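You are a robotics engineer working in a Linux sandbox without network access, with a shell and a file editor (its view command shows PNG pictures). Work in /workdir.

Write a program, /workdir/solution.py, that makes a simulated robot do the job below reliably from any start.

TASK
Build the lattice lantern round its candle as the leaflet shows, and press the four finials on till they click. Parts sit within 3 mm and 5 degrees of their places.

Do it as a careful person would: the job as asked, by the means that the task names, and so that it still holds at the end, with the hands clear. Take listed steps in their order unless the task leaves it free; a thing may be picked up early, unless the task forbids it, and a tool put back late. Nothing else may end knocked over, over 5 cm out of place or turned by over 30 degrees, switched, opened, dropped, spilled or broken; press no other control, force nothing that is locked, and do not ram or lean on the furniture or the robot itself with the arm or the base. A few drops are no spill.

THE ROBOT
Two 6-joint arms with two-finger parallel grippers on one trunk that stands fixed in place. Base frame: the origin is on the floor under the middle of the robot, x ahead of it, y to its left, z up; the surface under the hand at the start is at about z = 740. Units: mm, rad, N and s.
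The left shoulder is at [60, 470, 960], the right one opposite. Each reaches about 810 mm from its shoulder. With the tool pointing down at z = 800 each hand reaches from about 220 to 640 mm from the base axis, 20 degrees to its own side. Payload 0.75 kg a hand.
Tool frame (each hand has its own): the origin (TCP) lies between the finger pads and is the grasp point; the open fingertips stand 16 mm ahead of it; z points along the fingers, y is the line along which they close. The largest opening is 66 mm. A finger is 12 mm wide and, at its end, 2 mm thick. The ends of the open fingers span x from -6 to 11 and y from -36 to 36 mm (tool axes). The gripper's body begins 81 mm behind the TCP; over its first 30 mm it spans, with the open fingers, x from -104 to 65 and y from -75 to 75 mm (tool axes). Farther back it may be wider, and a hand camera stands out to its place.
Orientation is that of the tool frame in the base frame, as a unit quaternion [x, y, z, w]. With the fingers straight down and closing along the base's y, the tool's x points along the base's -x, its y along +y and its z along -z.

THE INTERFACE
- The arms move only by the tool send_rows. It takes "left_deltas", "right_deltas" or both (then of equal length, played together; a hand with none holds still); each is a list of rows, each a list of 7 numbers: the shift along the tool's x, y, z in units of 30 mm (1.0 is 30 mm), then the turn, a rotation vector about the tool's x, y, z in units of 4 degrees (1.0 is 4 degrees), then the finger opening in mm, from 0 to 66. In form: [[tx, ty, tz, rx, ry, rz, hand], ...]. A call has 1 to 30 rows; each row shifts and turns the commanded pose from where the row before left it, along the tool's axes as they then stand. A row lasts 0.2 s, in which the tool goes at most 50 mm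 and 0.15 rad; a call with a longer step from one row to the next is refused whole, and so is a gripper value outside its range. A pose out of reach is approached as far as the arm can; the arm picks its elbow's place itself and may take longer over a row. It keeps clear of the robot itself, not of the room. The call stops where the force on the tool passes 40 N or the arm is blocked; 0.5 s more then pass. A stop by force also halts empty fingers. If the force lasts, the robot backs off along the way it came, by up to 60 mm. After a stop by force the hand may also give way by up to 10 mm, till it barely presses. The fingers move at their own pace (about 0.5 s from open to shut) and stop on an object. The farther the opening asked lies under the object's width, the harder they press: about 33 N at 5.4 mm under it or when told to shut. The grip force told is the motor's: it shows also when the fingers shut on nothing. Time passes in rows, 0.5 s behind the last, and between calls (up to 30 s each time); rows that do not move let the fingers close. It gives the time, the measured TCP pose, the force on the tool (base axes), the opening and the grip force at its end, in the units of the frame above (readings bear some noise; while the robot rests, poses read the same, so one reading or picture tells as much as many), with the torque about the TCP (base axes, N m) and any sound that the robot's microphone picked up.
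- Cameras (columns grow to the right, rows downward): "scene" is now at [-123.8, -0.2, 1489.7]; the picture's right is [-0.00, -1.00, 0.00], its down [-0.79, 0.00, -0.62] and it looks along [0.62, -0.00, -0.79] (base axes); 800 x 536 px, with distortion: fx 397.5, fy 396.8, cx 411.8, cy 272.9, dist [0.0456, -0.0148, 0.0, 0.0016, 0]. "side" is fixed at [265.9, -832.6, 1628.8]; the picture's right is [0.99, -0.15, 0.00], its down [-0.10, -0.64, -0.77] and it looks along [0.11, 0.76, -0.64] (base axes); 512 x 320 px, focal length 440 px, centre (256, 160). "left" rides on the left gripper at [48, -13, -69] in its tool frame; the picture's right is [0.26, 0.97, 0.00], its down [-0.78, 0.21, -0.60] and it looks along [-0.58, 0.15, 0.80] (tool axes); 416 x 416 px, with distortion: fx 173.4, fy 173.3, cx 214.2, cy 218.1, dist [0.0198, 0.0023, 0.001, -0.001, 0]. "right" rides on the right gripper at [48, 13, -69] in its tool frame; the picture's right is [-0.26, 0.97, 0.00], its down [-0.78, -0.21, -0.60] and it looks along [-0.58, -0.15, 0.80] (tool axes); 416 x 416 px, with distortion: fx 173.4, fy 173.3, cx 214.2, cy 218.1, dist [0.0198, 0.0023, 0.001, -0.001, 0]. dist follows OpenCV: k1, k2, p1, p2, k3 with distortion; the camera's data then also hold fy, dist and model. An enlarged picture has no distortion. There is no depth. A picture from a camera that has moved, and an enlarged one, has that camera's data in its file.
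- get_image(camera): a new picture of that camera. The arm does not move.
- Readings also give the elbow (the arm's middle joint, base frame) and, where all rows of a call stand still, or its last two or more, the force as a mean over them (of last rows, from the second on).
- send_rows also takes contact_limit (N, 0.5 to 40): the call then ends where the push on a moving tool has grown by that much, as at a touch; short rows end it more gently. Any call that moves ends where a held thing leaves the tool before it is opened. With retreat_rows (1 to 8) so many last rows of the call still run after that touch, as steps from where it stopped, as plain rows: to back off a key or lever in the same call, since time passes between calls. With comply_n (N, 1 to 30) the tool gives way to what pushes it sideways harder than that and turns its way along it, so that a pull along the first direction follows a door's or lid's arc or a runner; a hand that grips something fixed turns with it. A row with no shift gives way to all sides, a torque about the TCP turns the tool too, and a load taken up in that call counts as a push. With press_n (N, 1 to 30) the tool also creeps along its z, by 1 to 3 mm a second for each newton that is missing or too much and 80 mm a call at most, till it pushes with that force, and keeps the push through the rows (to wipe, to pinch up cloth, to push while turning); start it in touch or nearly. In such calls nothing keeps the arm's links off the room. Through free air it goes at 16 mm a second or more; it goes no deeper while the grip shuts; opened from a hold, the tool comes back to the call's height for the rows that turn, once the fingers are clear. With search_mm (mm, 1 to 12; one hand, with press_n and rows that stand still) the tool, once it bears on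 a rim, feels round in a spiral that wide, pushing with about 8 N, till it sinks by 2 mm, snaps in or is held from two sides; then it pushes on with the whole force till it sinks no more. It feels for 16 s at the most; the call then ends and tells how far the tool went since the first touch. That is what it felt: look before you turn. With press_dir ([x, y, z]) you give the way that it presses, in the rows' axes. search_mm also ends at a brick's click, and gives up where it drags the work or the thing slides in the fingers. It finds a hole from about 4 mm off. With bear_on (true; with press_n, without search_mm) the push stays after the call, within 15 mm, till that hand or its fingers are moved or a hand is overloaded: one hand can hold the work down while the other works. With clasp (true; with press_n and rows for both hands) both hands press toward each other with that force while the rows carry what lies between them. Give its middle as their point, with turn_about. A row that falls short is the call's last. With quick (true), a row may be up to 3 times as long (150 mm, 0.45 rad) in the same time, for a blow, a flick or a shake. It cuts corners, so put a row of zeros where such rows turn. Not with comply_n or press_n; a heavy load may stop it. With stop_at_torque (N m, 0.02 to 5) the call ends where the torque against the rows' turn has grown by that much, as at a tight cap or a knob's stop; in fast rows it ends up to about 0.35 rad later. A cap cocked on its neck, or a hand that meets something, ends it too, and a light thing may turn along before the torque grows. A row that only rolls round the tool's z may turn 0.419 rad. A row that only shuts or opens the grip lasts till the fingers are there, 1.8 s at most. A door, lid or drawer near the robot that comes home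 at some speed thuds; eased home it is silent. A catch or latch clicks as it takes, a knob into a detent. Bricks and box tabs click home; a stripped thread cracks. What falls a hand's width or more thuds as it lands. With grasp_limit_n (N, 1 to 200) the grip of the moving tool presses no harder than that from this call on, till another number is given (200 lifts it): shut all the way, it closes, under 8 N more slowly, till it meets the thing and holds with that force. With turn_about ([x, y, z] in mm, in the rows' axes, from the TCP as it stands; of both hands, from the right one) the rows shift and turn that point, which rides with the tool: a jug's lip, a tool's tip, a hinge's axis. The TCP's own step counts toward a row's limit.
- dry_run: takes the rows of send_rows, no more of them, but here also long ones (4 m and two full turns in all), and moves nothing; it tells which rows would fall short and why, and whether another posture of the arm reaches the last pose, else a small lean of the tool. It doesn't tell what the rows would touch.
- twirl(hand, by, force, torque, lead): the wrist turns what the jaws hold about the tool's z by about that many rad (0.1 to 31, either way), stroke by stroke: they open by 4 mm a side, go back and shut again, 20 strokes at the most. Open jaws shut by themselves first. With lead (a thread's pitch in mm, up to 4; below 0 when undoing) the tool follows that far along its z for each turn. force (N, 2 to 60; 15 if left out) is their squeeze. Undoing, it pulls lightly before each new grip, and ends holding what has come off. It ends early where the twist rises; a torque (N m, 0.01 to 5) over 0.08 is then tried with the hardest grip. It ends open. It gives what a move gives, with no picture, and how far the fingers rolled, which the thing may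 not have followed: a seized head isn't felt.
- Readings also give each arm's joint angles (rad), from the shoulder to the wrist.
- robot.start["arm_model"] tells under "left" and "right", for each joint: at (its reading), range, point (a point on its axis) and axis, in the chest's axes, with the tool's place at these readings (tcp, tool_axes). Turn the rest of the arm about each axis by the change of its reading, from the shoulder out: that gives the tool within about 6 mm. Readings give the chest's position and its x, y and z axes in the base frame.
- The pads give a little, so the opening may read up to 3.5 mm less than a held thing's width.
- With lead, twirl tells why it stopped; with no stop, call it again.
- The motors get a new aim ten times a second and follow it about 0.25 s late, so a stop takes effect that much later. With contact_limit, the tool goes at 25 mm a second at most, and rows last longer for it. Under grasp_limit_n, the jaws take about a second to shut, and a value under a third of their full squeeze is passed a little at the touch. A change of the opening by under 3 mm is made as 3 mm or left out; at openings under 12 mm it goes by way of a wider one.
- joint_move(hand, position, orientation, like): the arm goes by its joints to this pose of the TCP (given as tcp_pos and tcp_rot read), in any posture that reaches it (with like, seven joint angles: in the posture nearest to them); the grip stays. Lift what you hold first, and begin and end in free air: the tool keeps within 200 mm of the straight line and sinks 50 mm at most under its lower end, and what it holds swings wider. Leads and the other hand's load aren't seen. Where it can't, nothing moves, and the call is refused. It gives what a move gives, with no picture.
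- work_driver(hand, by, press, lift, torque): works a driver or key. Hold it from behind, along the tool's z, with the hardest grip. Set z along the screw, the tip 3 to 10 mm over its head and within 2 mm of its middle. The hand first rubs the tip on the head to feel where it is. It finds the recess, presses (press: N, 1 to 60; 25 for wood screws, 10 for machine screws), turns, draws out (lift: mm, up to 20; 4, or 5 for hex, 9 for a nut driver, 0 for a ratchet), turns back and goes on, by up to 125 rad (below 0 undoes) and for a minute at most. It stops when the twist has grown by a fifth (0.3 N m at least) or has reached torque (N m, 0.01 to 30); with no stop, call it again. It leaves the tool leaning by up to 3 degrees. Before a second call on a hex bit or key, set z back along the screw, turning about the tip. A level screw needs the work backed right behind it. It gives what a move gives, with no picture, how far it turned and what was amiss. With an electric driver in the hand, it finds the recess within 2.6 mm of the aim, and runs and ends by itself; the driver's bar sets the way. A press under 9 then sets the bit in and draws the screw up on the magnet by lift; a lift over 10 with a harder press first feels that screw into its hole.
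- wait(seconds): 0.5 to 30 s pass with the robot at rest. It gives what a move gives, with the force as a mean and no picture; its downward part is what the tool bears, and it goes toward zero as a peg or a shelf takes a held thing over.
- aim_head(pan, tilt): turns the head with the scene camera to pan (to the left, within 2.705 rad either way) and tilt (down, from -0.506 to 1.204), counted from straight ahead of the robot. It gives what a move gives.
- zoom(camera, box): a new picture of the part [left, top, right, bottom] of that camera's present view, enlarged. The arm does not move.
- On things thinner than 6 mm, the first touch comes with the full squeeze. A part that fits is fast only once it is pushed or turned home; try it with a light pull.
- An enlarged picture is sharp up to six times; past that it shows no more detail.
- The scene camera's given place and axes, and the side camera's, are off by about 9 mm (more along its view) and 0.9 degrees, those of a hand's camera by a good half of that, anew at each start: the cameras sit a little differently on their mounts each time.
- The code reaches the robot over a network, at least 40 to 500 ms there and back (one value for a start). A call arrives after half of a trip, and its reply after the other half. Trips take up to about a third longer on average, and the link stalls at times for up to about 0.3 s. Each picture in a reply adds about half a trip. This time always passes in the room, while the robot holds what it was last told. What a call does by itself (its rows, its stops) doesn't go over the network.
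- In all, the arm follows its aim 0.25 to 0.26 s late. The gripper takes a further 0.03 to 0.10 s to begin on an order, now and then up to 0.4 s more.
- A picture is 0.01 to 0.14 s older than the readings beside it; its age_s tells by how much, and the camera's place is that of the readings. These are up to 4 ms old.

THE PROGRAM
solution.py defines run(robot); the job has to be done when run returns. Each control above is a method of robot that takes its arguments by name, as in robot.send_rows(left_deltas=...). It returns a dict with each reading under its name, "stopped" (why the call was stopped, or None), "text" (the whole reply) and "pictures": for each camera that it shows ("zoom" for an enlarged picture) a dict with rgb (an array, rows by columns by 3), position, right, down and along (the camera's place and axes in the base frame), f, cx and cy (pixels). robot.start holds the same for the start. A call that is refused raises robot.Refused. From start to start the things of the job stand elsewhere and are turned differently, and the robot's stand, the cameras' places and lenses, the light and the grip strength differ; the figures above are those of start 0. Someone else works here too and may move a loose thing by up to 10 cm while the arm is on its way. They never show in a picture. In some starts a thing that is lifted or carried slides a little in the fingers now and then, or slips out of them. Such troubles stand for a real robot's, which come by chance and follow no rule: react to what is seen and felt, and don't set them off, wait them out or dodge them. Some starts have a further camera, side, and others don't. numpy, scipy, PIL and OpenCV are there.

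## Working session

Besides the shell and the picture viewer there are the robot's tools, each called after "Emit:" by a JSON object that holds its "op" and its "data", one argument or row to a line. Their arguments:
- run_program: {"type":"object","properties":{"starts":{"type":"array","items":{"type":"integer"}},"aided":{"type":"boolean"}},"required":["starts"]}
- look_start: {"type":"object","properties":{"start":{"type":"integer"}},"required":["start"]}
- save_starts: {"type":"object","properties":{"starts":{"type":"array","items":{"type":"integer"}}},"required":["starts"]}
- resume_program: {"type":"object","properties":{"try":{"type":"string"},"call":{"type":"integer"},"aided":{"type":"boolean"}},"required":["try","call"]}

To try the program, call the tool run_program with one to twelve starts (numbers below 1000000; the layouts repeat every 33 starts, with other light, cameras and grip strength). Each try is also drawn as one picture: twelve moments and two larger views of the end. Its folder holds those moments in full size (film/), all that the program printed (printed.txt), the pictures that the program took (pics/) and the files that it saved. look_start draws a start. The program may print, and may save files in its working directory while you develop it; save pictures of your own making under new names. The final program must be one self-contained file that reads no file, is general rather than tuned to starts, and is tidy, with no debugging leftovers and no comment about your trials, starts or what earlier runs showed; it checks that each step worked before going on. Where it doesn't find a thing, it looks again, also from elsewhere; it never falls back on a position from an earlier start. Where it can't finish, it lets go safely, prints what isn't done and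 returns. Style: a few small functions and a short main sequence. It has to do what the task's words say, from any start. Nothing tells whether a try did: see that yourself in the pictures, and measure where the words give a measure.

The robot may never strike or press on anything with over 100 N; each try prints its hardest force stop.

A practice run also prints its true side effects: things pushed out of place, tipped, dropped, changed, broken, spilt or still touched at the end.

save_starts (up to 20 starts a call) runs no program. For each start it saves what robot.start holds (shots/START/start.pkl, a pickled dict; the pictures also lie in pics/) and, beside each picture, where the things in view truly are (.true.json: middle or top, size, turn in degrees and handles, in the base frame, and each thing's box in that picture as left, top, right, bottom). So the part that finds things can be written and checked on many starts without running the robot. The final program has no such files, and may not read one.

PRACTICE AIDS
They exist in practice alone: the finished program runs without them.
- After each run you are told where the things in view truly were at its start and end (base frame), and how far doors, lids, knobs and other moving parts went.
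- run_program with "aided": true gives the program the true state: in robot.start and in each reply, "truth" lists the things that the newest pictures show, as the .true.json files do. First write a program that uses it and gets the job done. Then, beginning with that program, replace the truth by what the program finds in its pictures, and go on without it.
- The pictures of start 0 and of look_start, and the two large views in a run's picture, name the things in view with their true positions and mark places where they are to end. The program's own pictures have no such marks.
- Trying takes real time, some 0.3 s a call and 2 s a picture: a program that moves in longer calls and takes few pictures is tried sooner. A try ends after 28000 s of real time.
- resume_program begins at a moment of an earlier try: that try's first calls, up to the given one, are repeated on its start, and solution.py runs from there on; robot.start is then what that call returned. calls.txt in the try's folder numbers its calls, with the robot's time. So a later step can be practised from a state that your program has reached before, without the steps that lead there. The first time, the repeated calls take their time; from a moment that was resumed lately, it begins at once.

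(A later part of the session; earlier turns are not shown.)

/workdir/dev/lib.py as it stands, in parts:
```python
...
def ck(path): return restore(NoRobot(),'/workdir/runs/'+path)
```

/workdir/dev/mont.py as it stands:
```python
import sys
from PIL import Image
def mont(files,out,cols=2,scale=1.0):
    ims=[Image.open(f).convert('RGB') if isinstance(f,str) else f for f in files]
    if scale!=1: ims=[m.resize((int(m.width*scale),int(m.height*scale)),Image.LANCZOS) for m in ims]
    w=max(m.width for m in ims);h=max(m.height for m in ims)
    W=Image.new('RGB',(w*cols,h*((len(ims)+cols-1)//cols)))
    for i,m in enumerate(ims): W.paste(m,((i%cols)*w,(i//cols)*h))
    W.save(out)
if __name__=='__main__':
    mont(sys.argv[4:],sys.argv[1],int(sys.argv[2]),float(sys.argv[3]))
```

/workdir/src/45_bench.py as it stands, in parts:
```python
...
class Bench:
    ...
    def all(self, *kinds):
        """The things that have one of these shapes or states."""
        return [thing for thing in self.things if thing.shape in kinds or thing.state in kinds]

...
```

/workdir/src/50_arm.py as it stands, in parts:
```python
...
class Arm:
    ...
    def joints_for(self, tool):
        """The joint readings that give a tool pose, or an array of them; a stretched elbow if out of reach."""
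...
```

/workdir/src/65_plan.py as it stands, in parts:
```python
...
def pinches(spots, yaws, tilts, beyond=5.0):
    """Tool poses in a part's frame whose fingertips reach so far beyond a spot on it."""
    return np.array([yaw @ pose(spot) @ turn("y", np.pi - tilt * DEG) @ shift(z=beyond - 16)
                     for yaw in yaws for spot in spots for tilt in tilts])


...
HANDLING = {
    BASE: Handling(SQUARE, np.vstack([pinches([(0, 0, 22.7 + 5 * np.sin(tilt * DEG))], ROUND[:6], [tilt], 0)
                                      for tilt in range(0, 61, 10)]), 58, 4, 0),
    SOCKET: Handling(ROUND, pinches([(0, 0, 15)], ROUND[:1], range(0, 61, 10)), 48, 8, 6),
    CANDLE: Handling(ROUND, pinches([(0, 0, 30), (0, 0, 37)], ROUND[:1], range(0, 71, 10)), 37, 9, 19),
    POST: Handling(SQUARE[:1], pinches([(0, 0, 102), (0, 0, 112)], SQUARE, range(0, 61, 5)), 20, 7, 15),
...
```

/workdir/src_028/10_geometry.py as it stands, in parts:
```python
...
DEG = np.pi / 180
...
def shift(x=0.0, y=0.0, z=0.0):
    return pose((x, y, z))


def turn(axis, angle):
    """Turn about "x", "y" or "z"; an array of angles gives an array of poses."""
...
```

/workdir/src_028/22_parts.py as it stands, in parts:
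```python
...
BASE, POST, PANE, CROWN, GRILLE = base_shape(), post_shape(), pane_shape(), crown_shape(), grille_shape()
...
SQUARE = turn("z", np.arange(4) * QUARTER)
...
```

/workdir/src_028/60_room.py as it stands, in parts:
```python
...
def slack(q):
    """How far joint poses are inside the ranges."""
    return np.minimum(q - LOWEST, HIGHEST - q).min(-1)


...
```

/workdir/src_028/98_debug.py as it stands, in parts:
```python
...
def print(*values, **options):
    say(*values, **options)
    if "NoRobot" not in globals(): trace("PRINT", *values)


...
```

```bash
cd /workdir; cat src/70_handle.py src/90_main.py src/98_debug.py
```

```text
# ---------------------------------------------------------------- taking and putting

def sight(bench, arm, thing):
    """The pose of a thing as this arm reckons it, from its hand's camera; it is matched with what it sits in."""
    group, sigma = [thing], PROPPED if thing.shape is CROWN else ON_TABLE
    if thing.state == "racked":
        group = [part for part in bench.all(thing.shape) if part.state == "racked"] + bench.all(RACKS[thing.shape][0])
    if thing.state == "built" and thing.shape is FINIAL:
        group += bench.all(CROWN)
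    if len(group) > 1:
        sigma = spread(2.5, 2.5, 2, 0.4, 0.4, 0.4)
    body, known = [(part.shape, part.pose) for part in group], [*arm.body(), *bench.placed(*group)]
    view, pivot = arm.view(corners_of([(thing.shape, thing.pose)]), 35), pose(middle_of([(thing.shape, thing.pose)]))
    move, quality, _ = fit = match([view], body, pivot, sigma, known)
    trace("sight", thing.shape.name, quality, to_twist(inv(pivot) @ move @ pivot) / spread(1, 1, 1, 1, 1, 1))
    snap("sight", view, moved(move, body), known)
    if thing.state == "loose" and thing.shape is FINIAL:
        reverse = thing.pose @ shift(z=25) @ turn("x", np.pi)
        if evidence(match([view], [(FINIAL, reverse)], pivot, sigma, known)) > evidence(fit):
            quality = 0
    if quality < 0.38:
        if thing.state == "loose":
            bench.things.remove(thing)
            bench.search_missing(arm, arm.view(), arm.body())
        raise Trouble(f"the {thing.shape.name} is not where it was")
    return move @ thing.pose


def holds(move):
    return move.arm.opening == 0 and max(move.how.width - 4.5, 2) < move.arm.width < move.how.opening - 2


def approach(bench, move):
    """Brings the open hand to its grip on a thing, guided by its camera; gives the thing's pose."""
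    arm, thing = move.arm, move.thing
    arm.grip(move.how.opening)
    travel(arm, thing.pose @ move.grip @ shift(z=-STAND_OFF), obstacles(bench))
    trace("   arrived", (arm.tool() - thing.pose @ move.grip @ shift(z=-STAND_OFF))[:3, 3])
    where = sight(bench, arm, thing)
    for back in (STAND_OFF, 22, 0):
        tool = where @ move.grip @ shift(z=-back)
        arm.line(tool, 6)
        trace("   near", back, (arm.tool() - tool)[:3, 3])
        if apart(arm.tool(), tool)[0] > 8 or back == 0 and not arm.settle(tool):
            raise Trouble(f"the {arm.side} hand is held back")
    return where


def grasp(bench, move):
    """Closes the hand on a thing; gives the thing's pose in the hand."""
    where = approach(bench, move)
    hold = inv(move.arm.tool()) @ where
    move.arm.grip(0)
    trace("grasp", move.arm.width, to_twist(hold @ move.grip) / spread(1, 1, 1, 1, 1, 1), move.grip[:3, 3])
    if not holds(move):
        raise Trouble(f"the fingers did not close on the {move.thing.shape.name}")
    return shift(y=-(hold @ move.grip)[1, 3]) @ hold


PADS = shift(z=9)
# How far the seat, the part in the fingers and the watching camera may be from where they are thought to be.
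DOUBTS = np.r_[spread(4, 4, 1.2, 0.4, 0.4, 1.5), spread(2, 0.3, 2, 0.6, 6, 0.6), spread(2, 2, 2, 0.5, 0.5, 0.5)]
BIAS = np.diag(spread(0.12, 0.12, 0.12, 0.08, 0.08, 0.08) ** 2)  # what even a perfect match may be off by


class Load:
    """A part in a hand, on its way to a goal. Poses are as that arm reckons them: the offset leads there
    from the bench's frame, the skew from the other arm's, and the hold is the part's pose in the hand."""

    def __init__(self, bench, move):
        self.bench, self.arm, self.shape = bench, move.arm, move.thing.shape
        self.foot = (0, 0, -15 if self.shape is POST else 0)
        self.first_hold, self.slips = grasp(bench, move), np.zeros((3, 6))
        self.aim_at(move.thing.pose)

    def aim_at(self, goal):
        """Notes the things that the part goes into at its goal, how deep, and where its foot enters."""
        self.goal, self.seat, self.depth, self.outcome = goal, [], 0, "put"
        x, y, z = apply(inv(self.bench.base.pose), goal[:3, 3])
        if max(abs(x), abs(y)) < 75 and z > 15:
            self.seat, self.depth, self.outcome = self.bench.all("built"), HANDLING[self.shape].depth, "built"
        elif any(apart(slot, goal)[0] < 8 for slot in self.bench.slots(self.shape)):
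            self.seat, self.depth = self.bench.all(RACKS[self.shape][0], "racked"), 15 if self.shape is POST else 30
        self.mouth = shift(z=self.depth) @ goal @ pose(self.foot)
        self.correct(self.slips * [[-1], [0], [-1]])

    def correct(self, step):
        self.slips += step.reshape(3, 6)
        self.offset, slid, self.skew = (pivot @ from_twist(slip) @ inv(pivot)
                                        for pivot, slip in zip((self.mouth, PADS, self.mouth), self.slips))
        self.hold = slid @ self.first_hold

    def over(self, height, aside=(0, 0)):
        """The tool pose that puts the part so far over its goal."""
        return shift(*aside, height) @ self.offset @ self.goal @ inv(self.hold)

    def miss(self):
        """How far the part's foot is from its goal sideways and upward, and how much the part is tilted."""
        now, goal = self.arm.tool() @ self.hold, self.offset @ self.goal
        way = apply(now, self.foot) - apply(goal, self.foot)
        return np.hypot(*way[:2]), way[2], np.linalg.norm(now[:3, 2] - goal[:3, 2])

    def told(self):  # trace
        now, goal = self.arm.tool() @ self.hold, self.offset @ self.goal  # trace
        return np.r_[apply(now, self.foot) - apply(goal, self.foot), to_twist(now @ inv(goal))[3:] / DEG]  # trace

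    def watch(self):
        """Brings the other hand's camera to where it sees the most of the part; gives the arms that see it."""
        def merit(eye):
            rays = (points - eye) / np.linalg.norm(points - eye, axis=1, keepdims=True)
            return ConvexHull(np.vstack([rays, [0, 0, 0]])).volume * in_sight(eye, points, cover).mean() ** 2

        watcher, cover = self.arm.other, self.arm.body() + self.bench.placed()
        points = apply(self.arm.tool() @ self.hold, self.shape.points[self.shape.points[:, 2] < 50])
        swept = [part for down in np.linspace(0, self.depth + 22, 3)
                 for part in moved(shift(z=-down), self.arm.body() + self.arm.holding())]
        options = lookouts(watcher, [self.mouth[:3, 3]], (110, 240), obstacles(self.bench) + swept, 4000, 1.35, 20)[:80]
        self.arm.relax()
        for q in sorted(options, key=lambda q: -merit(watcher.camera(q)[:3, 3]))[:3]:
            with contextlib.suppress(Trouble):
                travel(watcher, watcher.tool(q), obstacles(self.bench))
                watcher.relax()
                trace("watch", len(options), watcher.camera()[:3, 3] - self.mouth[:3, 3], q)
                return [watcher, self.arm]
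        return [self.arm]

    def views(self, eyes, points):
        views = [eye.view(points) for eye in eyes]
        for eye, view in zip(eyes, views):
            view.pose = view.pose if eye is self.arm else self.skew @ view.pose
        return views

    def cover(self):
        """What may hide part or seat, but for these two themselves."""
        return (self.arm.body() + moved(self.skew, self.arm.other.body())
                + moved(self.offset, self.bench.placed(*self.seat)))

    def has_slid(self, eyes):
        """Whether the part fits the pictures clearly better lower down in the fingers; the hold then follows it."""
        part, pads = self.arm.holding(), self.arm.tool() @ PADS
        views = self.views(eyes, corners_of(part + moved(shift(z=-20), part)))
        cover = self.cover() + moved(self.offset, [(thing.shape, thing.pose) for thing in self.seat])
        fits = []
        for slide in (shift(z=-down) for down in range(0, 26, 5)):
            matches = [match([view], moved(slide, part), pads, DOUBTS[6:12] + SLIGHT / 3, cover) for view in views]
            move = max(matches, key=lambda fit: fit[1])[0] @ slide
            fits.append((np.mean([fit[1] for fit in matches]), move))
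            trace("      slide", -slide[2, 3], np.array([fit[1] for fit in matches]), *[(fit[0] @ slide @ pads - pads)[:3, 3].round(1) for fit in matches])
        quality, move = max(fits, key=lambda fit: fit[0])
        if quality < max(fits[0][0] + 0.05, 0.35) or (pads - move @ pads)[2, 3] < 3:
            return False
        for view in views: snap("slid", view, moved(move, part), cover)
        trace("SLID", quality, fits[0][0], (move @ pads - pads)[:3, 3])
        self.first_hold = inv(self.arm.tool()) @ move @ self.arm.tool() @ self.hold
        self.correct(-self.slips)
        return True

    def locate(self, eyes):
        seen = self.look(eyes)
        if not (self.look(eyes) if self.has_slid(eyes) else seen) and self.seat:
            raise Trouble(f"the {self.shape.name} and its place cannot be seen")

    def look(self, eyes):
        """Corrects offset, hold and skew by these arms' pictures; tells whether part and seat were both seen."""
        arm, region = self.arm, abs(corners_of([(self.shape, np.eye(4))])).max(0) * [1, 1, 0] + [30, 30, 45]
        views = self.views(eyes, apply(self.mouth, list(itertools.product(*zip(region, -region)))))
        known, pull_back, seen = np.diag(DOUBTS ** -2), -self.slips.ravel() / DOUBTS ** 2, [not self.seat, False]
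        for (eye, view), k in itertools.product(zip(eyes, views), (0, 1)):
            bodies = [moved(self.offset, [(thing.shape, thing.pose) for thing in self.seat]), arm.holding()]
            pivot, effect = (self.offset @ self.mouth, arm.tool() @ PADS)[k], np.eye(6, 18, 6 * k)
            if eye is not arm:
                effect[:, 12:], view.pose = -carried(self.mouth, pivot), self.skew @ eye.camera()
            sigma = np.sqrt(np.diag(effect @ inv(known) @ effect.T))
            move, quality, information = refine(view, bodies[k], pivot, sigma, bodies[1 - k] + self.cover())
            trace("   refine", "holder " if eye is arm else "watcher", ("seat", "part")[k], quality, to_twist(inv(pivot) @ move @ pivot) / spread(1, 1, 1, 1, 1, 1))
            if quality > FOUND:
                weight = effect.T @ np.linalg.solve(np.eye(6) + information @ BIAS, information)
                known, seen[k] = known + weight @ effect, True
                self.correct(np.linalg.solve(known, weight @ to_twist(inv(pivot) @ move @ pivot)))
        self.correct(np.linalg.solve(known, pull_back))
        for eye, view in zip(eyes, views): view.pose = (np.eye(4) if eye is arm else self.skew) @ eye.camera(); snap("look", view, arm.holding() + moved(self.offset, [(t.shape, t.pose) for t in self.seat]), arm.body() + moved(self.skew, arm.other.body()))  # trace
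        trace("   slips", *(self.slips / spread(1, 1, 1, 1, 1, 1)).round(1))
        return all(seen)

    def enters(self, eyes, aside):
        """Lowers the part from over its goal; tells whether it has gone in, a wide part with all its corners."""
        start = self.over(self.depth + 3, aside)
        self.arm.line(start, 3)
        if not self.arm.settle(start, apply(self.hold, self.foot), (0.6, 0.6, 2)):
            return False
        trace("over", self.told())
        self.arm.line(self.over(max(self.depth - 7, 0), aside), 2, free=False)
        trace("down", self.depth - 7, self.told(), self.arm.reply[self.arm.side + "_force"])
        if self.miss()[1] > self.depth - 1.8 or self.shape not in (PANE, CROWN):
            return self.miss()[1] < self.depth - 1.8
        self.look(eyes)
        trace("entered", self.told())
        sideways, height, tilt = self.miss()
        return sideways < 2.5 and height + 50 * tilt < self.depth - 1.2

    def slides_down(self):
        for height in np.linspace(self.depth - 7, 0, (self.depth + 22) // 30 + 1)[1:]:
            self.arm.line(self.over(height), 2 if self.depth < 30 else 6, free=False)
            trace("down", round(height), self.told(), self.arm.reply[self.arm.side + "_force"])
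            if self.miss()[1] > height + 7:
                return False
        return True

    def press_home(self, eyes):
        """Presses the part down lightly; tells whether it is seated."""
        for force in (4, 9):
            self.arm.press(self.over(0), apply(self.hold, self.foot), force)
            trace("pressed", force, self.told(), self.arm.reply[self.arm.side + "_force"])
            if self.arm.clicked or self.miss()[1] < (3 if self.shape is FINIAL else 1.5):
                break
        self.arm.relax()
        self.look(eyes)
        trace("seen", self.told())
        _, height, tilt = self.miss()
        return height < min(self.depth / 2, 6) and tilt < (8 if self.shape is FINIAL else 3) * DEG

    def insert(self, beside):
        """Tries until the part has gone into its place, with a new look and a slightly other aim each time."""
        eyes, jams = self.watch(), 0
        for attempt in range(16):
            self.locate(eyes)
            if attempt == 0 and any(beside):
                self.arm.line(self.over(self.depth + 6, beside), 5)
            aside = 0.2 * np.sqrt(max(attempt - 3, 0)) * np.array([np.cos(2.4 * attempt), np.sin(2.4 * attempt)])
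            entered = self.enters(eyes, aside)
            if entered and self.slides_down() and self.press_home(eyes) or self.arm.clicked:
                return
            jams += entered and self.miss()[1] < min(self.depth / 2, 20)
            if jams == 2:
                raise Stuck(f"the {self.shape.name} does not go right home")
            self.lift(self.depth + 8)
        raise Trouble(f"the {self.shape.name} does not go in")

    def lift(self, height):
        """Draws the part straight up, if it is at its goal, until it is so high over it."""
        sideways, above, _ = self.miss()
        if sideways < 25 and above < height:
            self.arm.line(shift(z=height - above) @ self.arm.tool() if sideways > 8 else self.over(height), 6, free=False)

    def put(self, goal):
        """Carries the part to a goal; a pane arrives beside the posts' dowels, which leave it little room."""
        self.aim_at(goal)
        beside = goal[:2, 1] * np.sign(goal[:3, 1] @ (self.arm.shoulder - goal[:3, 3])) * (22 if self.depth > 100 else 0)
        travel(self.arm, self.over(self.depth + (14 if self.depth > 100 else 22), beside), obstacles(self.bench))
        if self.seat:
            self.insert(beside)
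        else:
            self.locate([self.arm])
            self.arm.line(self.over(4), 4)
            self.arm.line(self.over(-0.5), 2, free=False)

    def put_back(self, origin):
        """Returns the part to where it was, or at least lowers it until it rests on something."""
        try:
            self.lift(self.depth + 12)
            park(self.arm.other, self.bench)
            self.put(origin)
        except Trouble:
            height = np.inf
            while self.arm.tool()[2, 3] < height - 3:
                height = self.arm.tool()[2, 3]
                self.arm.line(shift(z=-8) @ self.arm.tool(), 3, free=False)


def carry(bench, move):
    """Takes a part to its goal."""
    arm, thing, origin, load = move.arm, move.thing, move.thing.pose, Load(bench, move)
    thing.state, arm.load = "held", load
    try:
        load.lift(max(LIFT, load.depth + 12))
        load.put(move.goal)
        thing.pose, thing.state = move.goal, load.outcome
    except Trouble as trouble:
        trace("TROUBLE", trouble, move.arm.width)
        if holds(move) and not (arm.clicked or isinstance(trouble, Stuck)):
            with contextlib.suppress(Trouble):
                load.put_back(origin)
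        thing.pose = min(origin, move.goal, key=lambda place: apart(place, arm.tool() @ load.hold)[0])
        thing.state = "put"
        raise
    finally:
        arm.load = None


def slide_base(bench, move):
    arm = move.arm
    hold = grasp(bench, move)
    path = np.array(slide_path(arm.tool() @ hold, move.goal))
    arm.follow(arm.joints_for(shift(z=3) @ path @ inv(hold)), 10, free=False)
    arm.line(shift(z=-0.5) @ move.goal @ inv(hold), 3, free=False)
    bench.base.pose = move.goal


def press_on(bench, move):
    """Presses a finial down, harder and harder until it clicks."""
    arm, tips = move.arm, (0, 0, 16)
    approach(bench, move)
    above = sight(bench, arm, move.thing) @ move.grip
    arm.settle(above, tips, (0.7, 0.7, 2))
    arm.line(shift(z=1 - HOVER) @ above, 1.5, free=False)
    for force in (8, 13, 18, 23, 27, 31):
        if arm.clicked:
            return
        trace("pressing", force, apply(arm.tool(), tips) - apply(shift(z=-HOVER) @ above, tips), arm.reply[arm.side + "_force"], arm.width, move.grip[2, :2])
        sunk = np.clip((above - arm.tool())[2, 3], HOVER - 2, HOVER + 5)
        arm.press(shift(z=-sunk) @ above, tips, force)
    if not arm.clicked:
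        raise Trouble("there was no click")


def perform(bench, action, move):
    """Makes a move, takes the hands away and looks at the result. Grips that failed are avoided from then on."""
    arm, thing, doubtful = move.arm, move.thing, [move.thing]
    arm.clicked = False
    try:
        action(bench, move)
    except Trouble as trouble:
        print(f"Handling the {thing.shape.name}: {trouble}.")
        arm.mishaps.append((move.goal if thing.state == "put" else thing.pose) @ move.grip)
        doubtful = bench.all(thing.shape)
    with contextlib.suppress(Trouble):
        arm.relax()
    for _ in range(2):
        with contextlib.suppress(Trouble):
            arm.grip(move.how.opening)
            break
    with contextlib.suppress(Trouble):
        arm.line(arm.tool() @ shift(z=-STAND_OFF), 10, free=False)
    thing.clicked = arm.clicked
    park(arm.other, bench)
    park(arm, bench)
    bench.survey(doubtful)


# ---------------------------------------------------------------- the job

def look_around(bench, arms, shape):
    """Searches with the hands' cameras for a part that the head's does not show."""
    for x, y in itertools.product((0.8, 0.25), (0.15, 0.5, 0.85)):
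        arm, spot = arms[y < 0.6], np.r_[bench.low + (x, y) * (bench.high - bench.low), TABLE]
        options = lookouts(arm, [spot], (200, 240), obstacles(bench))
        if len(options):
            travel(arm, arm.tool(options[arm.camera(options)[:, 2, 2].argmin()]), obstacles(bench))
            bench.search_missing(arm, arm.view(), arm.body())
            park(arm, bench)
        if any(thing.state != "built" for thing in bench.all(shape)):
            return
    raise Trouble(f"a {shape.name} was not found")


def find_bench(robot):
    for pan, tilt in ((0.0, 0.9), (0.12, 0.8), (-0.12, 1.0)):
        with contextlib.suppress(Trouble):
            return Bench(robot, pan, tilt)
    raise Trouble("the racks, the base or the leaflet were not found")


def bring_base_near(bench, arms):
    """Clears the way and slides the base to where the hands reach all round it."""
    sites = list(rate_sites(bench, arms))
    for _ in range(12):
        move = choose_site(bench, arms, sites)
        path = slide_path(bench.base.pose, move.goal)
        blocking = in_the_way(bench, path)[:1]
        if blocking:
            keep_free = [(BASE, where) for where in path] + [(Shape().block(110, 0, 22), move.goal)]
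            seat = move.goal @ SEATS[blocking[0].shape][0]
            perform(bench, carry, next_move(bench, arms, blocking, [seat], keep_free))
        else:
            perform(bench, slide_base, move)
        distance, angle = apart(bench.base.pose, move.goal)
        if distance < 12 and angle < 8 * DEG:
            return
    raise Trouble("the base could not be brought near")


def assemble(bench, arms, shape):
    """Fills all seats of one kind of part, and presses each finial on until it clicks."""
    for _ in range(8 + 4 * len(SEATS[shape])):
        checkpoint(bench.robot, bench, arms)
        parts = [thing for thing in bench.all(shape) if thing.state != "built"]
        unclicked = [thing for thing in bench.all(shape) if shape is FINIAL and thing.state == "built"
                     and not thing.clicked and thing.presses < 3]
        if unclicked:
            unclicked[0].presses += 1
            perform(bench, press_on, pressing_move(bench, arms, unclicked[0]))
        elif not bench.free_seats(shape):
            return
        elif parts:
            perform(bench, carry, next_move(bench, arms, parts, bench.free_seats(shape)))
        else:
            look_around(bench, arms, shape)
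    raise Trouble(f"a {shape.name} could not be put in its place")


def run(robot):
    robot = Counted(robot); SNAPS[0] = 0  # trace
    if RESUME: return resumed(robot)  # trace
    arms, left_to_do = [Arm(robot, side) for side in ("left", "right")], list(SEATS)
    arms[0].other, arms[1].other = arms[::-1]
    try:
        for arm in arms:
            clear_the_view(arm)
        bench = find_bench(robot)
        for arm in arms:
            arm.errors[6:9] = arms[0].errors[6:9]
            calibrate(arm, bench)
            park(arm, bench)
        bench.survey()
        bring_base_near(bench, arms)
        while left_to_do:
            assemble(bench, arms, left_to_do[0])
            del left_to_do[0]
    except Trouble as trouble:
        print(f"Stopped: {trouble}. Not done: {', '.join(shape.name for shape in left_to_do)}.")
        return
    silent = sum(not finial.clicked for finial in bench.all(FINIAL))
    print(f"Not done: {silent} of the finials did not click." if silent else "The lantern is built.")


SNAPS = [0]


def trace(*values):
    with np.printoptions(precision=2, suppress=True, linewidth=200):
        with open("trace.txt", "a") if "Counted" in globals() and "NoRobot" not in globals() else contextlib.nullcontext() as f:
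            say(*[round(float(v), 2) if isinstance(v, (float, np.floating)) else v for v in values], file=f)


say = print


def print(*values, **options):
    say(*values, **options)
    if "NoRobot" not in globals(): trace("PRINT", *values)


def snap(name, view, placed, cover=()):
    SNAPS[0] += 1
    im = np.uint8(view.image)[..., ::-1].copy()
    scale = max(1, 800 // max(im.shape))
    im = cv2.resize(im, None, fx=scale, fy=scale, interpolation=cv2.INTER_CUBIC)
    for i, (shape, where) in enumerate(placed):
        for u in (view.project(view.edges(shape, where, [*placed[:i], *placed[i + 1:], *cover])[0]) + .5) * scale - .5:
            cv2.circle(im, (int(round(u[0] * 8)), int(round(u[1] * 8))), 9, (0, 255, 0) if i == 0 else (255, 255, 0), -1, cv2.LINE_AA, 3)
    cv2.imwrite(f"s{SNAPS[0]:03d}_{name}.jpg", im)
    trace(f"      [s{SNAPS[0]:03d}]")
```

```bash
cd /workdir; cat src/45_bench.py; cat dev/y9.py dev/lib.py dev/ck.py
```

```text
# ---------------------------------------------------------------- what is on the bench

class Trouble(Exception):
    """A step did not work out."""


class Stuck(Trouble):
    """A part has gone most of the way into its place, and is best let go of there."""


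def resting(count, span, *attitudes):
    """Poses on the table at the origin: each attitude at so many headings."""
    return [shift(z=TABLE) @ turn("z", span * k / count) @ attitude
            for attitude in attitudes or [np.eye(4)] for k in range(count)]


def lying(radius, length):
    return shift(z=radius) @ turn("y", QUARTER) @ shift(z=-length / 2)


UPRIGHT = resting(1, 0)
FALLEN_POST = [lying(10, 130) @ roll for roll in SQUARE]
# How the parts may lie on the table: as they are laid out, and after a fall.
RESTS = {CROWN: [resting(18, QUARTER, shift(z=6))],
         GRILLE: [resting(12, QUARTER)],
         SOCKET: [UPRIGHT],
         CANDLE: [UPRIGHT, resting(24, 4 * QUARTER, lying(18.5, 50))],
         FINIAL: [resting(24, 4 * QUARTER, lying(9, 25)), UPRIGHT],
         POST: [resting(48, 4 * QUARTER, *FALLEN_POST)],
         PANE: [resting(48, 4 * QUARTER, lying(2.5, 129) @ SQUARE[1])]}
PUT_DOWN = {GRILLE: UPRIGHT, SOCKET: UPRIGHT, CANDLE: UPRIGHT, CROWN: resting(3, QUARTER),
            FINIAL: UPRIGHT + resting(8, 4 * QUARTER, lying(9, 25))}
ON_TABLE, PROPPED = spread(3, 3, 1, 0.6, 0.6, 5), spread(3, 3, 4, 3, 3, 3)  # the crown lies on laths
IN_SEAT = spread(1, 1, 7, 2, 2, 1.5)
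FOUND, FAINT = 0.42, 0.25  # the share of its edges that has to show of a thing sought, and of one just put there


def corners_of(placed):
    return np.vstack([apply(where, hull) for shape, where in placed for hull in shape.hulls])


def middle_of(placed):
    corners = corners_of(placed)
    return (corners.min(0) + corners.max(0)) / 2


def moved(move, placed):
    return [(shape, move @ where) for shape, where in placed]


class Thing:
    def __init__(self, shape, where, state="loose"):
        self.shape, self.pose, self.state = shape, where, state  # fixed, racked, loose, held, put or built
        self.clicked, self.presses = False, 0


class Bench:
    """The things on the table, in the frame of the head camera, levelled to the table top."""

    def __init__(self, robot, pan, tilt):
        self.robot, self.things, self.cells = robot, [], GRID.reshape(-1, 3)
        robot.aim_head(pan=pan, tilt=tilt)
        self.wide = View(robot.get_image(camera="scene")["pictures"]["scene"])
        self.find_fixtures()
        self.survey()

    def all(self, *kinds):
        """The things that have one of these shapes or states."""
        return [thing for thing in self.things if thing.shape in kinds or thing.state in kinds]

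    def placed(self, *left_out):
        return [(thing.shape, thing.pose) for thing in self.things
                if thing not in left_out and thing.state not in ("held", *left_out)]

    def free_seats(self, shape):
        built = [thing.pose for thing in self.all(shape) if thing.state == "built"]
        return [seat for seat in self.base.pose @ np.array(SEATS[shape])
                if all(apart(seat, where)[0] > 20 for where in built)]

    def slots(self, shape):
        """The ways in which a part can stand in its rack."""
        rack, slots = RACKS.get(shape, (None, []))
        return [self.all(rack)[0].pose @ slot @ twist for slot in slots for twist in SQUARE[:4 if shape is POST else 1]]

    def shows(self, points, *left_out):
        """Which of these points no thing hides from the head camera."""
        return in_sight(self.wide.pose[:3, 3], points, self.placed(*left_out))

    def view(self, points, margin=10):
        """The head camera's picture of these points."""
        pixels = self.wide.project(points)
        size = np.array(self.wide.image.shape[1::-1])
        half = size * np.clip(((np.ptp(pixels, axis=0) / 2 + margin) / size).max(), 1 / 12, 1 / 2)
        middle = np.clip((pixels.min(0) + pixels.max(0)) / 2, half, size - half)
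        box = [int(v) for v in (*(middle - half), *(middle + half))]
        view = View(self.robot.zoom(camera="scene", box=box)["pictures"]["zoom"])
        view.pose = self.wide.pose
        return view

    def overview(self):
        return self.view(self.cells + [0, 0, TABLE], 4)

    def search(self, eye, overview, body, rests, sigma, known):
        """The pose of a body that an overview shows and a closer picture by the same eye bears out, or None."""
        for poses in itertools.islice(likely_places(overview, body, rests, known, self.cells), 4):
            view = eye.view(corners_of(moved(poses[0], body)))
            pivot = pose(middle_of(moved(poses[0], body)), overview.pose[:3, :3] if sigma[2] > 9 else np.eye(3))
            fits = [(*match([view], moved(where, body), pivot, sigma, known), where) for where in poses]
            move, quality, _, where = max(fits, key=evidence)
            colours = likeness(view, moved(move @ where, body), known)
            trace("search", body[0][0].name, (move @ where)[:3, 3], quality, colours)
            if quality > FOUND and colours > 0.58:
                return move @ where
        return None

    def level(self, overview, standing):
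        """Corrects the camera's height and tilt so that these things stand flat on the table."""
        places = np.array([thing.pose[:3, 3] for thing in standing])
        middle = self.wide.pose[:3, 3]
        weight, pull = inv(np.diag([15.0, DEG, DEG]) ** 2), np.zeros(3)
        for thing, place in zip(standing, places):
            x, y, _ = place - middle
            effect = np.array([[1, y, -x], [0, 1, 0], [0, 0, 1]])
            trust = effect.T @ np.diag([0.7, 0.2 * DEG, 0.2 * DEG] ** np.array(-2.0))
            weight += trust @ effect
            pull += trust @ [TABLE - place[2], thing.pose[1, 2], -thing.pose[0, 2]]
        move = pose(middle) @ from_twist(np.r_[0, 0, np.linalg.solve(weight, pull), 0]) @ pose(-middle)
        self.wide.pose = overview.pose = move @ self.wide.pose
        for thing in self.things:
            thing.pose = move @ thing.pose

    def find_fixtures(self):
        """Finds the racks with their parts, the base, the table's edges and the leaflet."""
        overview, standing = self.overview(), []
        racks = [(rack, [(part, slot) for slot in slots], UPRIGHT) for part, (rack, slots) in RACKS.items()]
        for shape, parts, rests in [*racks, (BASE, [], resting(18, QUARTER))]:
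            where = self.search(self, overview, [(shape, np.eye(4)), *parts], rests, spread(3, 3, 15, 1, 1, 2),
                                self.placed())
            if where is None:
                raise Trouble(f"the {shape.name} was not found")
            standing.append(Thing(shape, where, "fixed" if parts else "built"))
            self.things += [standing[-1]] + [Thing(part, where @ slot, "racked") for part, slot in parts]
            self.level(overview, standing)
        self.base = standing[-1]
        self.find_edges(overview)
        self.find_leaflet()

    def find_edges(self, overview):
        """The table's near and side edges, from the bare top in front of the racks."""
        bare = sample(overview, colour_map(overview, "table"), GRID + [0, 0, TABLE]) > 0.5
        x, y = GRID[:, 0, 0], GRID[0, :, 1]
        racks = np.array([rack.pose[:2, 3] for rack in self.all(POST_RACK, PANE_RACK)])
        between = (y > racks[:, 1].min()) & (y < racks[:, 1].max())
        rows = np.flatnonzero((bare[:, between].mean(1) < 0.3) & (x < racks[:, 0].min() - 30))
        front = x[rows.max() + 1] if len(rows) else x[0]
        off = bare[(x > front) & (x < front + 200)].mean(0) < 0.12
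        right = np.max(y, where=off & (y < racks[:, 1].min() - 90), initial=y[0])
        left = np.min(y, where=off & (y > racks[:, 1].max() + 90), initial=y[-1])
        trace("edges", front - racks[:, 0].min(), right, left)
        self.low, self.high = np.array([front, right]), np.array([racks[:, 0].max() + 300, left])
        self.cells = self.cells[((self.cells[:, :2] > self.low - 9) & (self.cells[:, :2] < self.high + 30)).all(1)]

    def find_leaflet(self):
        behind = self.cells[self.cells[:, 0] > self.high[0] - 80]
        view = self.view(np.vstack([behind + [0, 0, TABLE], behind + [80, 0, TABLE + 310]]))
        rests = [shift(z=TABLE) @ turn("z", angle * DEG - QUARTER) @ turn("x", 75 * DEG) for angle in range(-12, 13, 3)]
        for poses in likely_places(view, [(LEAFLET, np.eye(4))], rests, self.placed(), behind):
            move, _, _ = match([view], [(LEAFLET, poses[0])], pose(poses[0][:3, 3]), ON_TABLE, self.placed())
            self.leaflet = move @ poses[0]
            trace("leaflet", self.leaflet[:2, 3] - self.all(POST_RACK)[0].pose[:2, 3], heading(self.leaflet) / DEG + 90, _.diagonal()[:3], (self.leaflet - poses[0])[:3, 3])
            return
        raise Trouble("the leaflet was not found")

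    def refit(self, things, sigma, view=None, enough=FOUND):
        """The move that lays these things onto a picture, by default a close one; None if they are not there."""
        body, known = [(thing.shape, thing.pose) for thing in things], self.placed(*things)
        close = view is None
        view = view or self.view(corners_of(body))
        move, quality, _ = refine(view, body, pose(middle_of(body)), sigma, known)
        if close or quality < 0.5: trace("refit", close, things[0].shape.name, quality, to_twist(inv(pose(middle_of(body))) @ move @ pose(middle_of(body))) / spread(1, 1, 1, 1, 1, 1))
        if close: snap("refit", view, moved(move, body), known)
        return move if quality > enough else None

    def follow_lantern(self, overview):
        """Measures where the lantern stands, and searches for it if it has been moved."""
        built, sigma = self.all("built"), spread(3, 3, 0.3, 0.1, 0.1, 3)
        move = self.refit(built, sigma)
        if move is None:
            body = [(thing.shape.unpainted(), inv(self.base.pose) @ thing.pose) for thing in built]
            rests = resting(20, QUARTER, turn("z", heading(self.base.pose) - QUARTER / 2))
            where = self.search(self, overview, body, rests, sigma, self.placed("built", "put", "loose"))
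            if where is None:
                raise Trouble("the lantern was not found")
            move = where @ inv(self.base.pose)
        for thing in built + [thing for thing in self.all("put") if self.seats(thing)]:
            thing.pose = move @ thing.pose

    def seats(self, thing):
        """Whether a part sits upright at one of the free seats."""
        return thing.pose[2, 2] > np.cos(4 * DEG) and any(
            apart(seat, thing.pose)[0] < 2.6 for seat in self.free_seats(thing.shape))

    def survey(self, doubtful=()):
        """Checks where everything is, and searches for what is gone or has not been seen yet."""
        overview = self.overview()
        self.follow_lantern(overview)
        for thing in list(self.things):
            in_view = self.shows(apply(thing.pose, thing.shape.points), thing).mean() > 0.3
            if thing.state == "built" and thing in doubtful and in_view and thing is not self.base:
                if self.refit([thing], SLIGHT / 2, enough=FAINT) is None:
                    thing.state = "put"
            if thing.state == "put" or thing.state in ("loose", "racked") and in_view:
                self.check(thing, overview)
        self.search_missing(self, overview)
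        self.map_bare_table(overview)
        trace("built", *[f"{t.shape.name[:3]}:{self.shows(apply(t.pose, t.shape.points), t).mean():.1f}/{match([overview], [(t.shape, t.pose)], t.pose, SLIGHT, self.placed(t))[1]:.2f}" for t in self.all("built")])

    def map_bare_table(self, overview):
        """Notes how far each cell of the table is from anything that is neither table top nor a known thing."""
        plain = np.maximum(colour_map(overview, "table"), silhouettes(overview, self.placed(), 4))
        bare = np.uint8(sample(overview, plain, GRID + [0, 0, TABLE]) > 0.2)
        self.room = CELL * cv2.distanceTransform(cv2.medianBlur(bare, 3), cv2.DIST_L2, 3)

    def check(self, thing, overview):
        """Follows a thing that has shifted, counts one as built that sits right, and forgets one that is gone."""
        if thing.state != "put":
            move = self.refit([thing], ON_TABLE, overview)
            if move is not None and apart(thing.pose, move @ thing.pose)[0] < 3:
                return
        seated = self.seats(thing)
        sigma = IN_SEAT if seated else PROPPED if thing.shape is CROWN else ON_TABLE
        move = self.refit([thing], sigma, enough=FAINT if seated and thing.shape is FINIAL else FOUND)
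        if move is None:
            self.things.remove(thing)
        elif seated and (move @ thing.pose - thing.pose)[2, 3] < 3.5 and move[2, 2] > np.cos(4 * DEG):
            thing.state = "built"
        else:
            thing.pose, thing.state = move @ thing.pose, "loose"
            for slot, twin in itertools.product(self.slots(thing.shape), SQUARE[::2 if thing.shape is PANE else 4]):
                distance, angle = apart(slot @ twin, thing.pose)
                if distance < 5 and angle < 8 * DEG:
                    thing.pose, thing.state = slot, "racked"

    def search_missing(self, eye, overview, cover=()):
        for shape, choices in RESTS.items():
            for rests in choices:
                while len(self.all(shape)) < len(SEATS[shape]):
                    where = self.search(eye, overview, [(shape, np.eye(4))], rests,
                                        PROPPED if shape is CROWN else ON_TABLE, [*self.placed(), *cover])
                    if where is None:
                        break
                    self.things.append(Thing(shape, where))
from lib import *
b,arms=ck('032_start165/ck618.pkl')
print([a.errors[:9] for a in arms], b.base.pose[:3,3],heading(b.base.pose)/DEG)
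p=[t for t in b.all(PANE) if t.state!='built'][0];how=HANDLING[PANE];print(p.pose[:3,3],p.state)
ob=obstacles(b,p)
for name,w,rise in [('take',p.pose,LIFT)]+[('seat',s,how.rise) for s in b.free_seats(PANE)]+[('slot',s,LIFT) for s in b.slots(PANE)]:
    c=grip_costs(arms,how,w,rise,*[[x] for x in ob])
    print(name,w[:2,3],'ik',c[0].min((1,2)),'all',c.sum(0).min((1,2)),' '.join(f'{x[0].name or k}:{(c[0]+ci).min():.1f}' for k,(x,ci) in enumerate(zip(ob,c[1:])) if (c[0]+ci).min()>c[0].min()+.2))
    for a in (0,1): print('    ',a,np.flatnonzero(np.isfinite(c.sum(0)[a].min(0))))
"""dev loader: from lib import *"""
import glob,json,pickle,os,sys,time
from PIL import Image
_src=''.join(open(f).read() for f in sorted(glob.glob('/workdir/src/[0-9]*.py')))
exec(compile(_src,'src','exec'),globals())
np.set_printoptions(precision=2,suppress=True,linewidth=160)
from mont import mont
def load(path):
    path=path[:-4] if path.endswith('.png') else path
    d=json.load(open(path+'.json'));d['rgb']=np.array(Image.open(path+'.png').convert('RGB'));v=View(d);v.rgb=d['rgb'];return v
def draw(view,placed,scale=1,color=(0,255,0),cover=()):
    im=getattr(view,'rgb',None)
    if im is None: im=np.uint8(view.image)
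    im=cv2.resize(im,None,fx=scale,fy=scale,interpolation=cv2.INTER_CUBIC)
    for i,(sh,O) in enumerate(placed):
        P,D=view.edges(sh,O,placed[:i]+placed[i+1:]+list(cover))
        for u in (view.project(P)+.5)*scale-.5: cv2.circle(im,(int(round(u[0]*8)),int(round(u[1]*8))),7,color,-1,cv2.LINE_AA,3)
    return Image.fromarray(im)
def truth(s):
    return json.load(open(f'/workdir/shots/{s%33}/pics/000_scene.true.json'))['things']
def fit_dims(maker,params,items,sigma=(5,5,5,2,2,2),iters=6,prior=2.0,verbose=True):
    """items: list of [views, pose, cover]; every item has its own pose."""
    names=list(params);x=np.array([params[k] for k in names],float);x0=x.copy()
    sg=spread(*sigma);M0=[it[1] for it in items];tw=np.zeros((len(items),6))
    for width in [3,2]+[1.3]*(iters-2):
        sh=maker(**dict(zip(names,x)));alt=[maker(**dict(zip(names,x+1e-4*e))) for e in np.eye(len(x))]
        n=len(x)+6*len(items);H=np.zeros((n,n));g=np.zeros(n);H[:len(x),:len(x)]=np.eye(len(x))/prior**2;g[:len(x)]=(x0-x)/prior**2;rr=[]
        for k,it in enumerate(items):
            M=it[1];sl=np.r_[np.arange(len(x)),len(x)+6*k+np.arange(6)]
            H[sl[-6:],sl[-6:]]+=sg**-2.;g[sl[-6:]]-=tw[k]/sg**2
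            for v in it[0]:
                eye=apply(inv(M),v.pose[:3,3]);P0,_=sh.outline(eye);P,D=v.edges(sh,M,it[2] if len(it)>2 else ())
                if not len(P): continue
                idx=np.linalg.norm(apply(M,P0)[None]-P[:,None],axis=2).argmin(1)
                S,G=v.across(P,D,8);r,w=nearest_edges(S,width);cols=[]
                for a in alt:
                    P1=a.outline(eye)[0]
                    cols.append((((P1-P0)[idx]@M[:3,:3].T)*G).sum(1)*1e4 if len(P1)==len(P0) else np.zeros(len(P)))
                J=np.c_[np.array(cols).T,G,np.cross(P-M[:3,3],G)]
                H[np.ix_(sl,sl)]+=J.T@(J*w[:,None]);g[sl]+=J.T@(w*r);rr.append((np.sum(w*r*r),np.sum(w),len(w)))
        d=np.linalg.solve(H,g);x=x+d[:len(x)];tw+=d[len(x):].reshape(-1,6)
        for k,it in enumerate(items): it[1]=pose(M0[k][:3,3]+tw[k,:3],Rotation.from_rotvec(tw[k,3:]).as_matrix()@M0[k][:3,:3])
    sd=np.sqrt(np.diag(np.linalg.inv(H)));a=np.sum(rr,0)
    if verbose: print(' '.join(f'{k}={v:.2f}({s:.2f})' for k,v,s in zip(names,x,sd)),'rms',np.sqrt(a[0]/a[1]).round(2),'q',(a[1]/a[2]).round(2))
    return dict(zip(names,x))
exec(open('/workdir/dev/ck.py').read(),globals())
class NoRobot: pass
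def ck(path): return restore(NoRobot(),'/workdir/runs/'+path)


import pickle, io, os


class Counted:
    def __init__(s, robot, n=0): s.robot, s.n = robot, n
    def __getattr__(s, name):
        a = getattr(s.robot, name)
        if not callable(a) or name == 'Refused': return a
        def call(**k):
            s.n += 1
            return a(**k)
        return call


def named():
    return {**{s.name: s for s in (BASE, POST, PANE, CROWN, GRILLE, SOCKET, CANDLE, FINIAL, POST_RACK, PANE_RACK)},
            **{k: v for k, v in globals().items() if isinstance(v, type) and k in ('Arm', 'Bench', 'View', 'Thing')}}


def checkpoint(robot, bench, arms):
    ids = {id(v): k for k, v in named().items()}; ids[id(robot)] = 'robot'
    class P(pickle.Pickler):
        def persistent_id(s, o): return ids.get(id(o))
    for arm in arms: arm.reply = {k: v for k, v in arm.reply.items() if k != 'pictures'}
    with open(f'ck{robot.n}.pkl', 'wb') as f: P(f).dump((bench, arms))
    trace('CHECKPOINT', robot.n, [(t.shape.name[:3]) for t in bench.all('built')])


def restore(robot, path):
    objs = {**named(), 'robot': robot}
    class U(pickle.Unpickler):
        def persistent_load(s, k): return objs[k]
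    robot.n = int(os.path.basename(path)[2:-4])
    bench, arms = U(open(path, 'rb')).load()
    arms[0].other, arms[1].other = arms[::-1]; arms[0].load = arms[1].load = None
    for t in bench.things:
        if not hasattr(t, 'clicked'): t.clicked, t.presses = t.state == 'built', 0
    if not hasattr(bench, 'room'):
        bench.room = np.full(GRID.shape[:2], 999.0)
    return bench, arms


def resumed(robot):
    bench, arms = restore(robot, RESUME)
    try:
        for shape in SEATS: assemble(bench, arms, shape)
        print("DONE", [t.clicked for t in bench.all(FINIAL)])
    except Trouble as t:
        print("Stopped", t)
```

```bash
cd /workdir/dev; python y9.py; cat > y10.py <<'E'
from lib import *
b,arms=ck('032_start165/ck618.pkl')
p=[t for t in b.all(PANE) if t.state!='built'][0];how=HANDLING[PANE];print(p.pose,p.state)
arm=arms[1]
def spare_for(grips,backs,lifts):
    tools = p.pose @ how.twins[:, None] @ grips
    T=np.array([tools@shift(z=-x) for x in backs]+[shift(z=l)@tools for l in lifts])
    q=arm.joints_for(T)
    return q
g=how.grips
q=spare_for(g,(0,15,44),(20,42))
s=slack(q).min(0); i=np.unravel_index(s.argmax(),s.shape); print(s.max(), q[:,i[0],i[1]], g[i[1]], np.arccos(-g[i[1]][2,2])/DEG)
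for lean in (-8,-4,0,4,8):
  g=pinches([(x, 0, z) for x in (-39,-19.5, 0, 19.5,39) for z in (108, 116, 124)], SQUARE[:1],range(0, 81, 4))
  g=np.array([x@shift(z=11)@turn('x',lean*DEG)@shift(z=-11) for x in g])
  q=spare_for(g,(0,15,44),(20,42))
  s=slack(q).min(0); i=np.unravel_index(s.argmax(),s.shape); print(lean,s.max(), q[:,i[0],i[1]], g[i[1]][:3,3], np.arccos(-g[i[1]][2,2])/DEG)
E
python y10.py; grep -n "plan\|site" ../runs/032_start165/trace.txt
```

```text
[array([ 0.01, -0.  ,  0.  , -0.02, -0.03, -0.01,  6.74, -6.64,  1.42]), array([-0.03, -0.  , -0.01,  0.06, -0.06,  0.03, -7.14, -4.05, -0.84])] [414.31  58.46 739.65] 103.48591671698289
[617.45 -88.92 745.91] racked
take [617.45 -88.92] ik [inf inf] all [inf inf] 
     0 []
     1 []
seat [401.65 111.  ] ik [ 0. inf] all [ 0. inf] 
     0 [  0   1   2   3  13  14  15  16  17  18  19  26  27  28  29  30  31  32  33  34  39  40  41  42  43  44  45  46  47  52  53  54  55  56  57  58  59  60  61
  62  65  66  67  68  69  70  71  72  73  74  75  76  78  79  80  81  82  91  92  93  94  95  96  97 104 105 106 107 108 109 110 111 115]
     1 []
slot [455.47 -86.88] ik [0.62 0.  ] all [1.94 0.  ] 
     0 [ 20  33  34  74  88 101 114 115]
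     1 [  0   1   2   3   4   5   6   7   8   9  10  11  12  13  14  15  16  17  18  19  20  21  22  23  24  25  26  27  28  29  30  31  32  33  34  35  36  37  38
  39  40  41  42  43  44  45  46  47  48  49  50  51  52  53  54  55  56  57  58  59  60  61  62  63  64  65  66  67  68  69  70  71  72  73  74  75  76  77
  78  79  80  81  82  83  84  85  86  87  88  89  90  91  92  93  94  95  96  97  98  99 100 101 102 103 104 105 106 107 108 109 110 111 112 113 114 115 116]
slot [509.46 -87.56] ik [1.59 0.09] all [ inf 0.09] 
     0 []
     1 [  1   2   3   4   5   6   7   8   9  10  11  12  14  15  16  17  18  19  20  21  22  23  24  25  28  29  30  31  32  33  34  35  36  37  38  41  42  43  44
  45  46  47  48  49  50  51  55  56  57  58  59  60  61  62  63  64  68  69  70  71  72  73  74  75  76  77  82  83  84  85  86  87  88  89  90  95  96  97
  98  99 100 101 102 103 108 109 110 111 112 113 114 115 116]
slot [563.46 -88.24] ik [ inf 0.64] all [ inf 0.64] 
     0 []
     1 [  6   7   8   9  10  11  12  19  20  21  22  23  24  25  33  34  35  36  37  38  46  47  48  49  50  51  60  61  62  63  64  73  74  75  76  77  87  88  89
  90 100 101 102 103 113 114 115 116]
slot [617.45 -88.92] ik [inf inf] all [inf inf] 
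     0 []
     1 []
[[ -0.01   1.    -0.   617.45]
 [ -1.    -0.01   0.   -88.92]
 [  0.     0.     1.   745.91]
 [  0.     0.     0.     1.  ]] racked
-0.20174996073241697 [[ 0.39  1.19  0.46  0.76  1.31 -1.4 ]
 [ 0.37  1.13  0.53  0.76  1.31 -1.42]
 [ 0.34  1.05  0.63  0.77  1.33 -1.46]
 [ 0.39  1.17  0.42  0.74  1.35 -1.35]
 [ 0.39  1.19  0.32  0.73  1.41 -1.29]] [[ -0.67   0.     0.74 -27.67]
 [  0.     1.     0.     0.  ]
 [ -0.74   0.    -0.67 115.36]
 [  0.     0.     0.     1.  ]] 48.00000000000002
-8 -0.31815738709001284 [[ 0.7   1.23  0.2  -0.15  1.68  2.22]
 [ 0.7   1.2   0.2  -0.15  1.7   2.22]
 [ 0.71  1.16  0.2  -0.15  1.74  2.22]
 [ 0.7   1.2   0.2  -0.15  1.71  2.22]
 [ 0.7   1.17  0.2  -0.15  1.74  2.21]] [-39.    -1.53 118.89] 7.999999999999981
-4 -0.014216435327216947 [[ 0.3   1.2   0.54  1.08  1.38 -1.63]
 [ 0.28  1.17  0.59  1.08  1.4  -1.65]
 [ 0.23  1.11  0.65  1.08  1.43 -1.67]
 [ 0.3   1.17  0.53  1.07  1.4  -1.59]
 [ 0.3   1.15  0.51  1.06  1.42 -1.54]] [-48.86  -0.77 128.81] 64.06805296576152
0 0.10691681467256497 [[ 0.33  1.08  0.69  0.95  1.27 -1.59]
 [ 0.31  1.05  0.73  0.95  1.28 -1.61]
 [ 0.27  0.99  0.79  0.95  1.31 -1.63]
 [ 0.33  1.06  0.67  0.93  1.29 -1.55]
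 [ 0.33  1.04  0.64  0.92  1.32 -1.51]] [-48.12   0.   130.15] 56.000000000000014
4 0.19011925285350773 [[ 0.35  1.    0.82  0.88  1.16 -1.59]
 [ 0.33  0.96  0.86  0.89  1.17 -1.6 ]
 [ 0.29  0.9   0.92  0.89  1.2  -1.63]
 [ 0.35  0.98  0.8   0.87  1.18 -1.55]
 [ 0.35  0.95  0.76  0.85  1.22 -1.5 ]] [-47.65   0.77 130.76] 52.108962869205
8 0.2561130789021838 [[ 0.38  0.93  0.91  0.81  1.05 -1.56]
 [ 0.36  0.89  0.95  0.82  1.06 -1.58]
 [ 0.33  0.82  1.02  0.82  1.09 -1.6 ]
 [ 0.38  0.91  0.89  0.79  1.08 -1.52]
 [ 0.38  0.89  0.86  0.77  1.12 -1.47]] [-47.1    1.53 131.29] 48.500105182585784
51:site 15.48 [413.    55.16] 15.0 0.76
52:plan socket 2.01 0 1 0.01 left 10.0
81:site 14.78 [413.    55.16] 15.0 0.76
82:plan candle 2.12 0 1 0.12 left 20.0
109:site 14.08 [413.    55.16] 15.0 0.76
110:plan finial 4.19 0 40 1.4 left 70.0
138:site 13.38 [413.    55.16] 15.0 0.76
139:plan finial 4.89 0 34 2.08 left 60.0
168:site 12.68 [413.    55.16] 15.0 0.76
188:site 12.68 [413.    55.16] 15.0 0.06
203:plan socket 0.92 0 0 0.92 left 0.0
277:plan candle 0.24 0 0 0.24 left 0.0
332:plan post 0.14 0 0 0.06 left 20.0
388:plan post 0.07 0 0 0.0 left 10.0
441:plan post 0.07 0 1 0.02 left 15.0
494:plan post 0.05 0 0 0.05 left 20.0
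546:plan pane 57.21 0 0 2.55 left 36.0
615:plan pane 54.66 0 2 1.33 right 28.0
738:plan pane 53.33 0 1 2.33 right 36.0
808:plan pane 51 0 0 inf left 0.0
```

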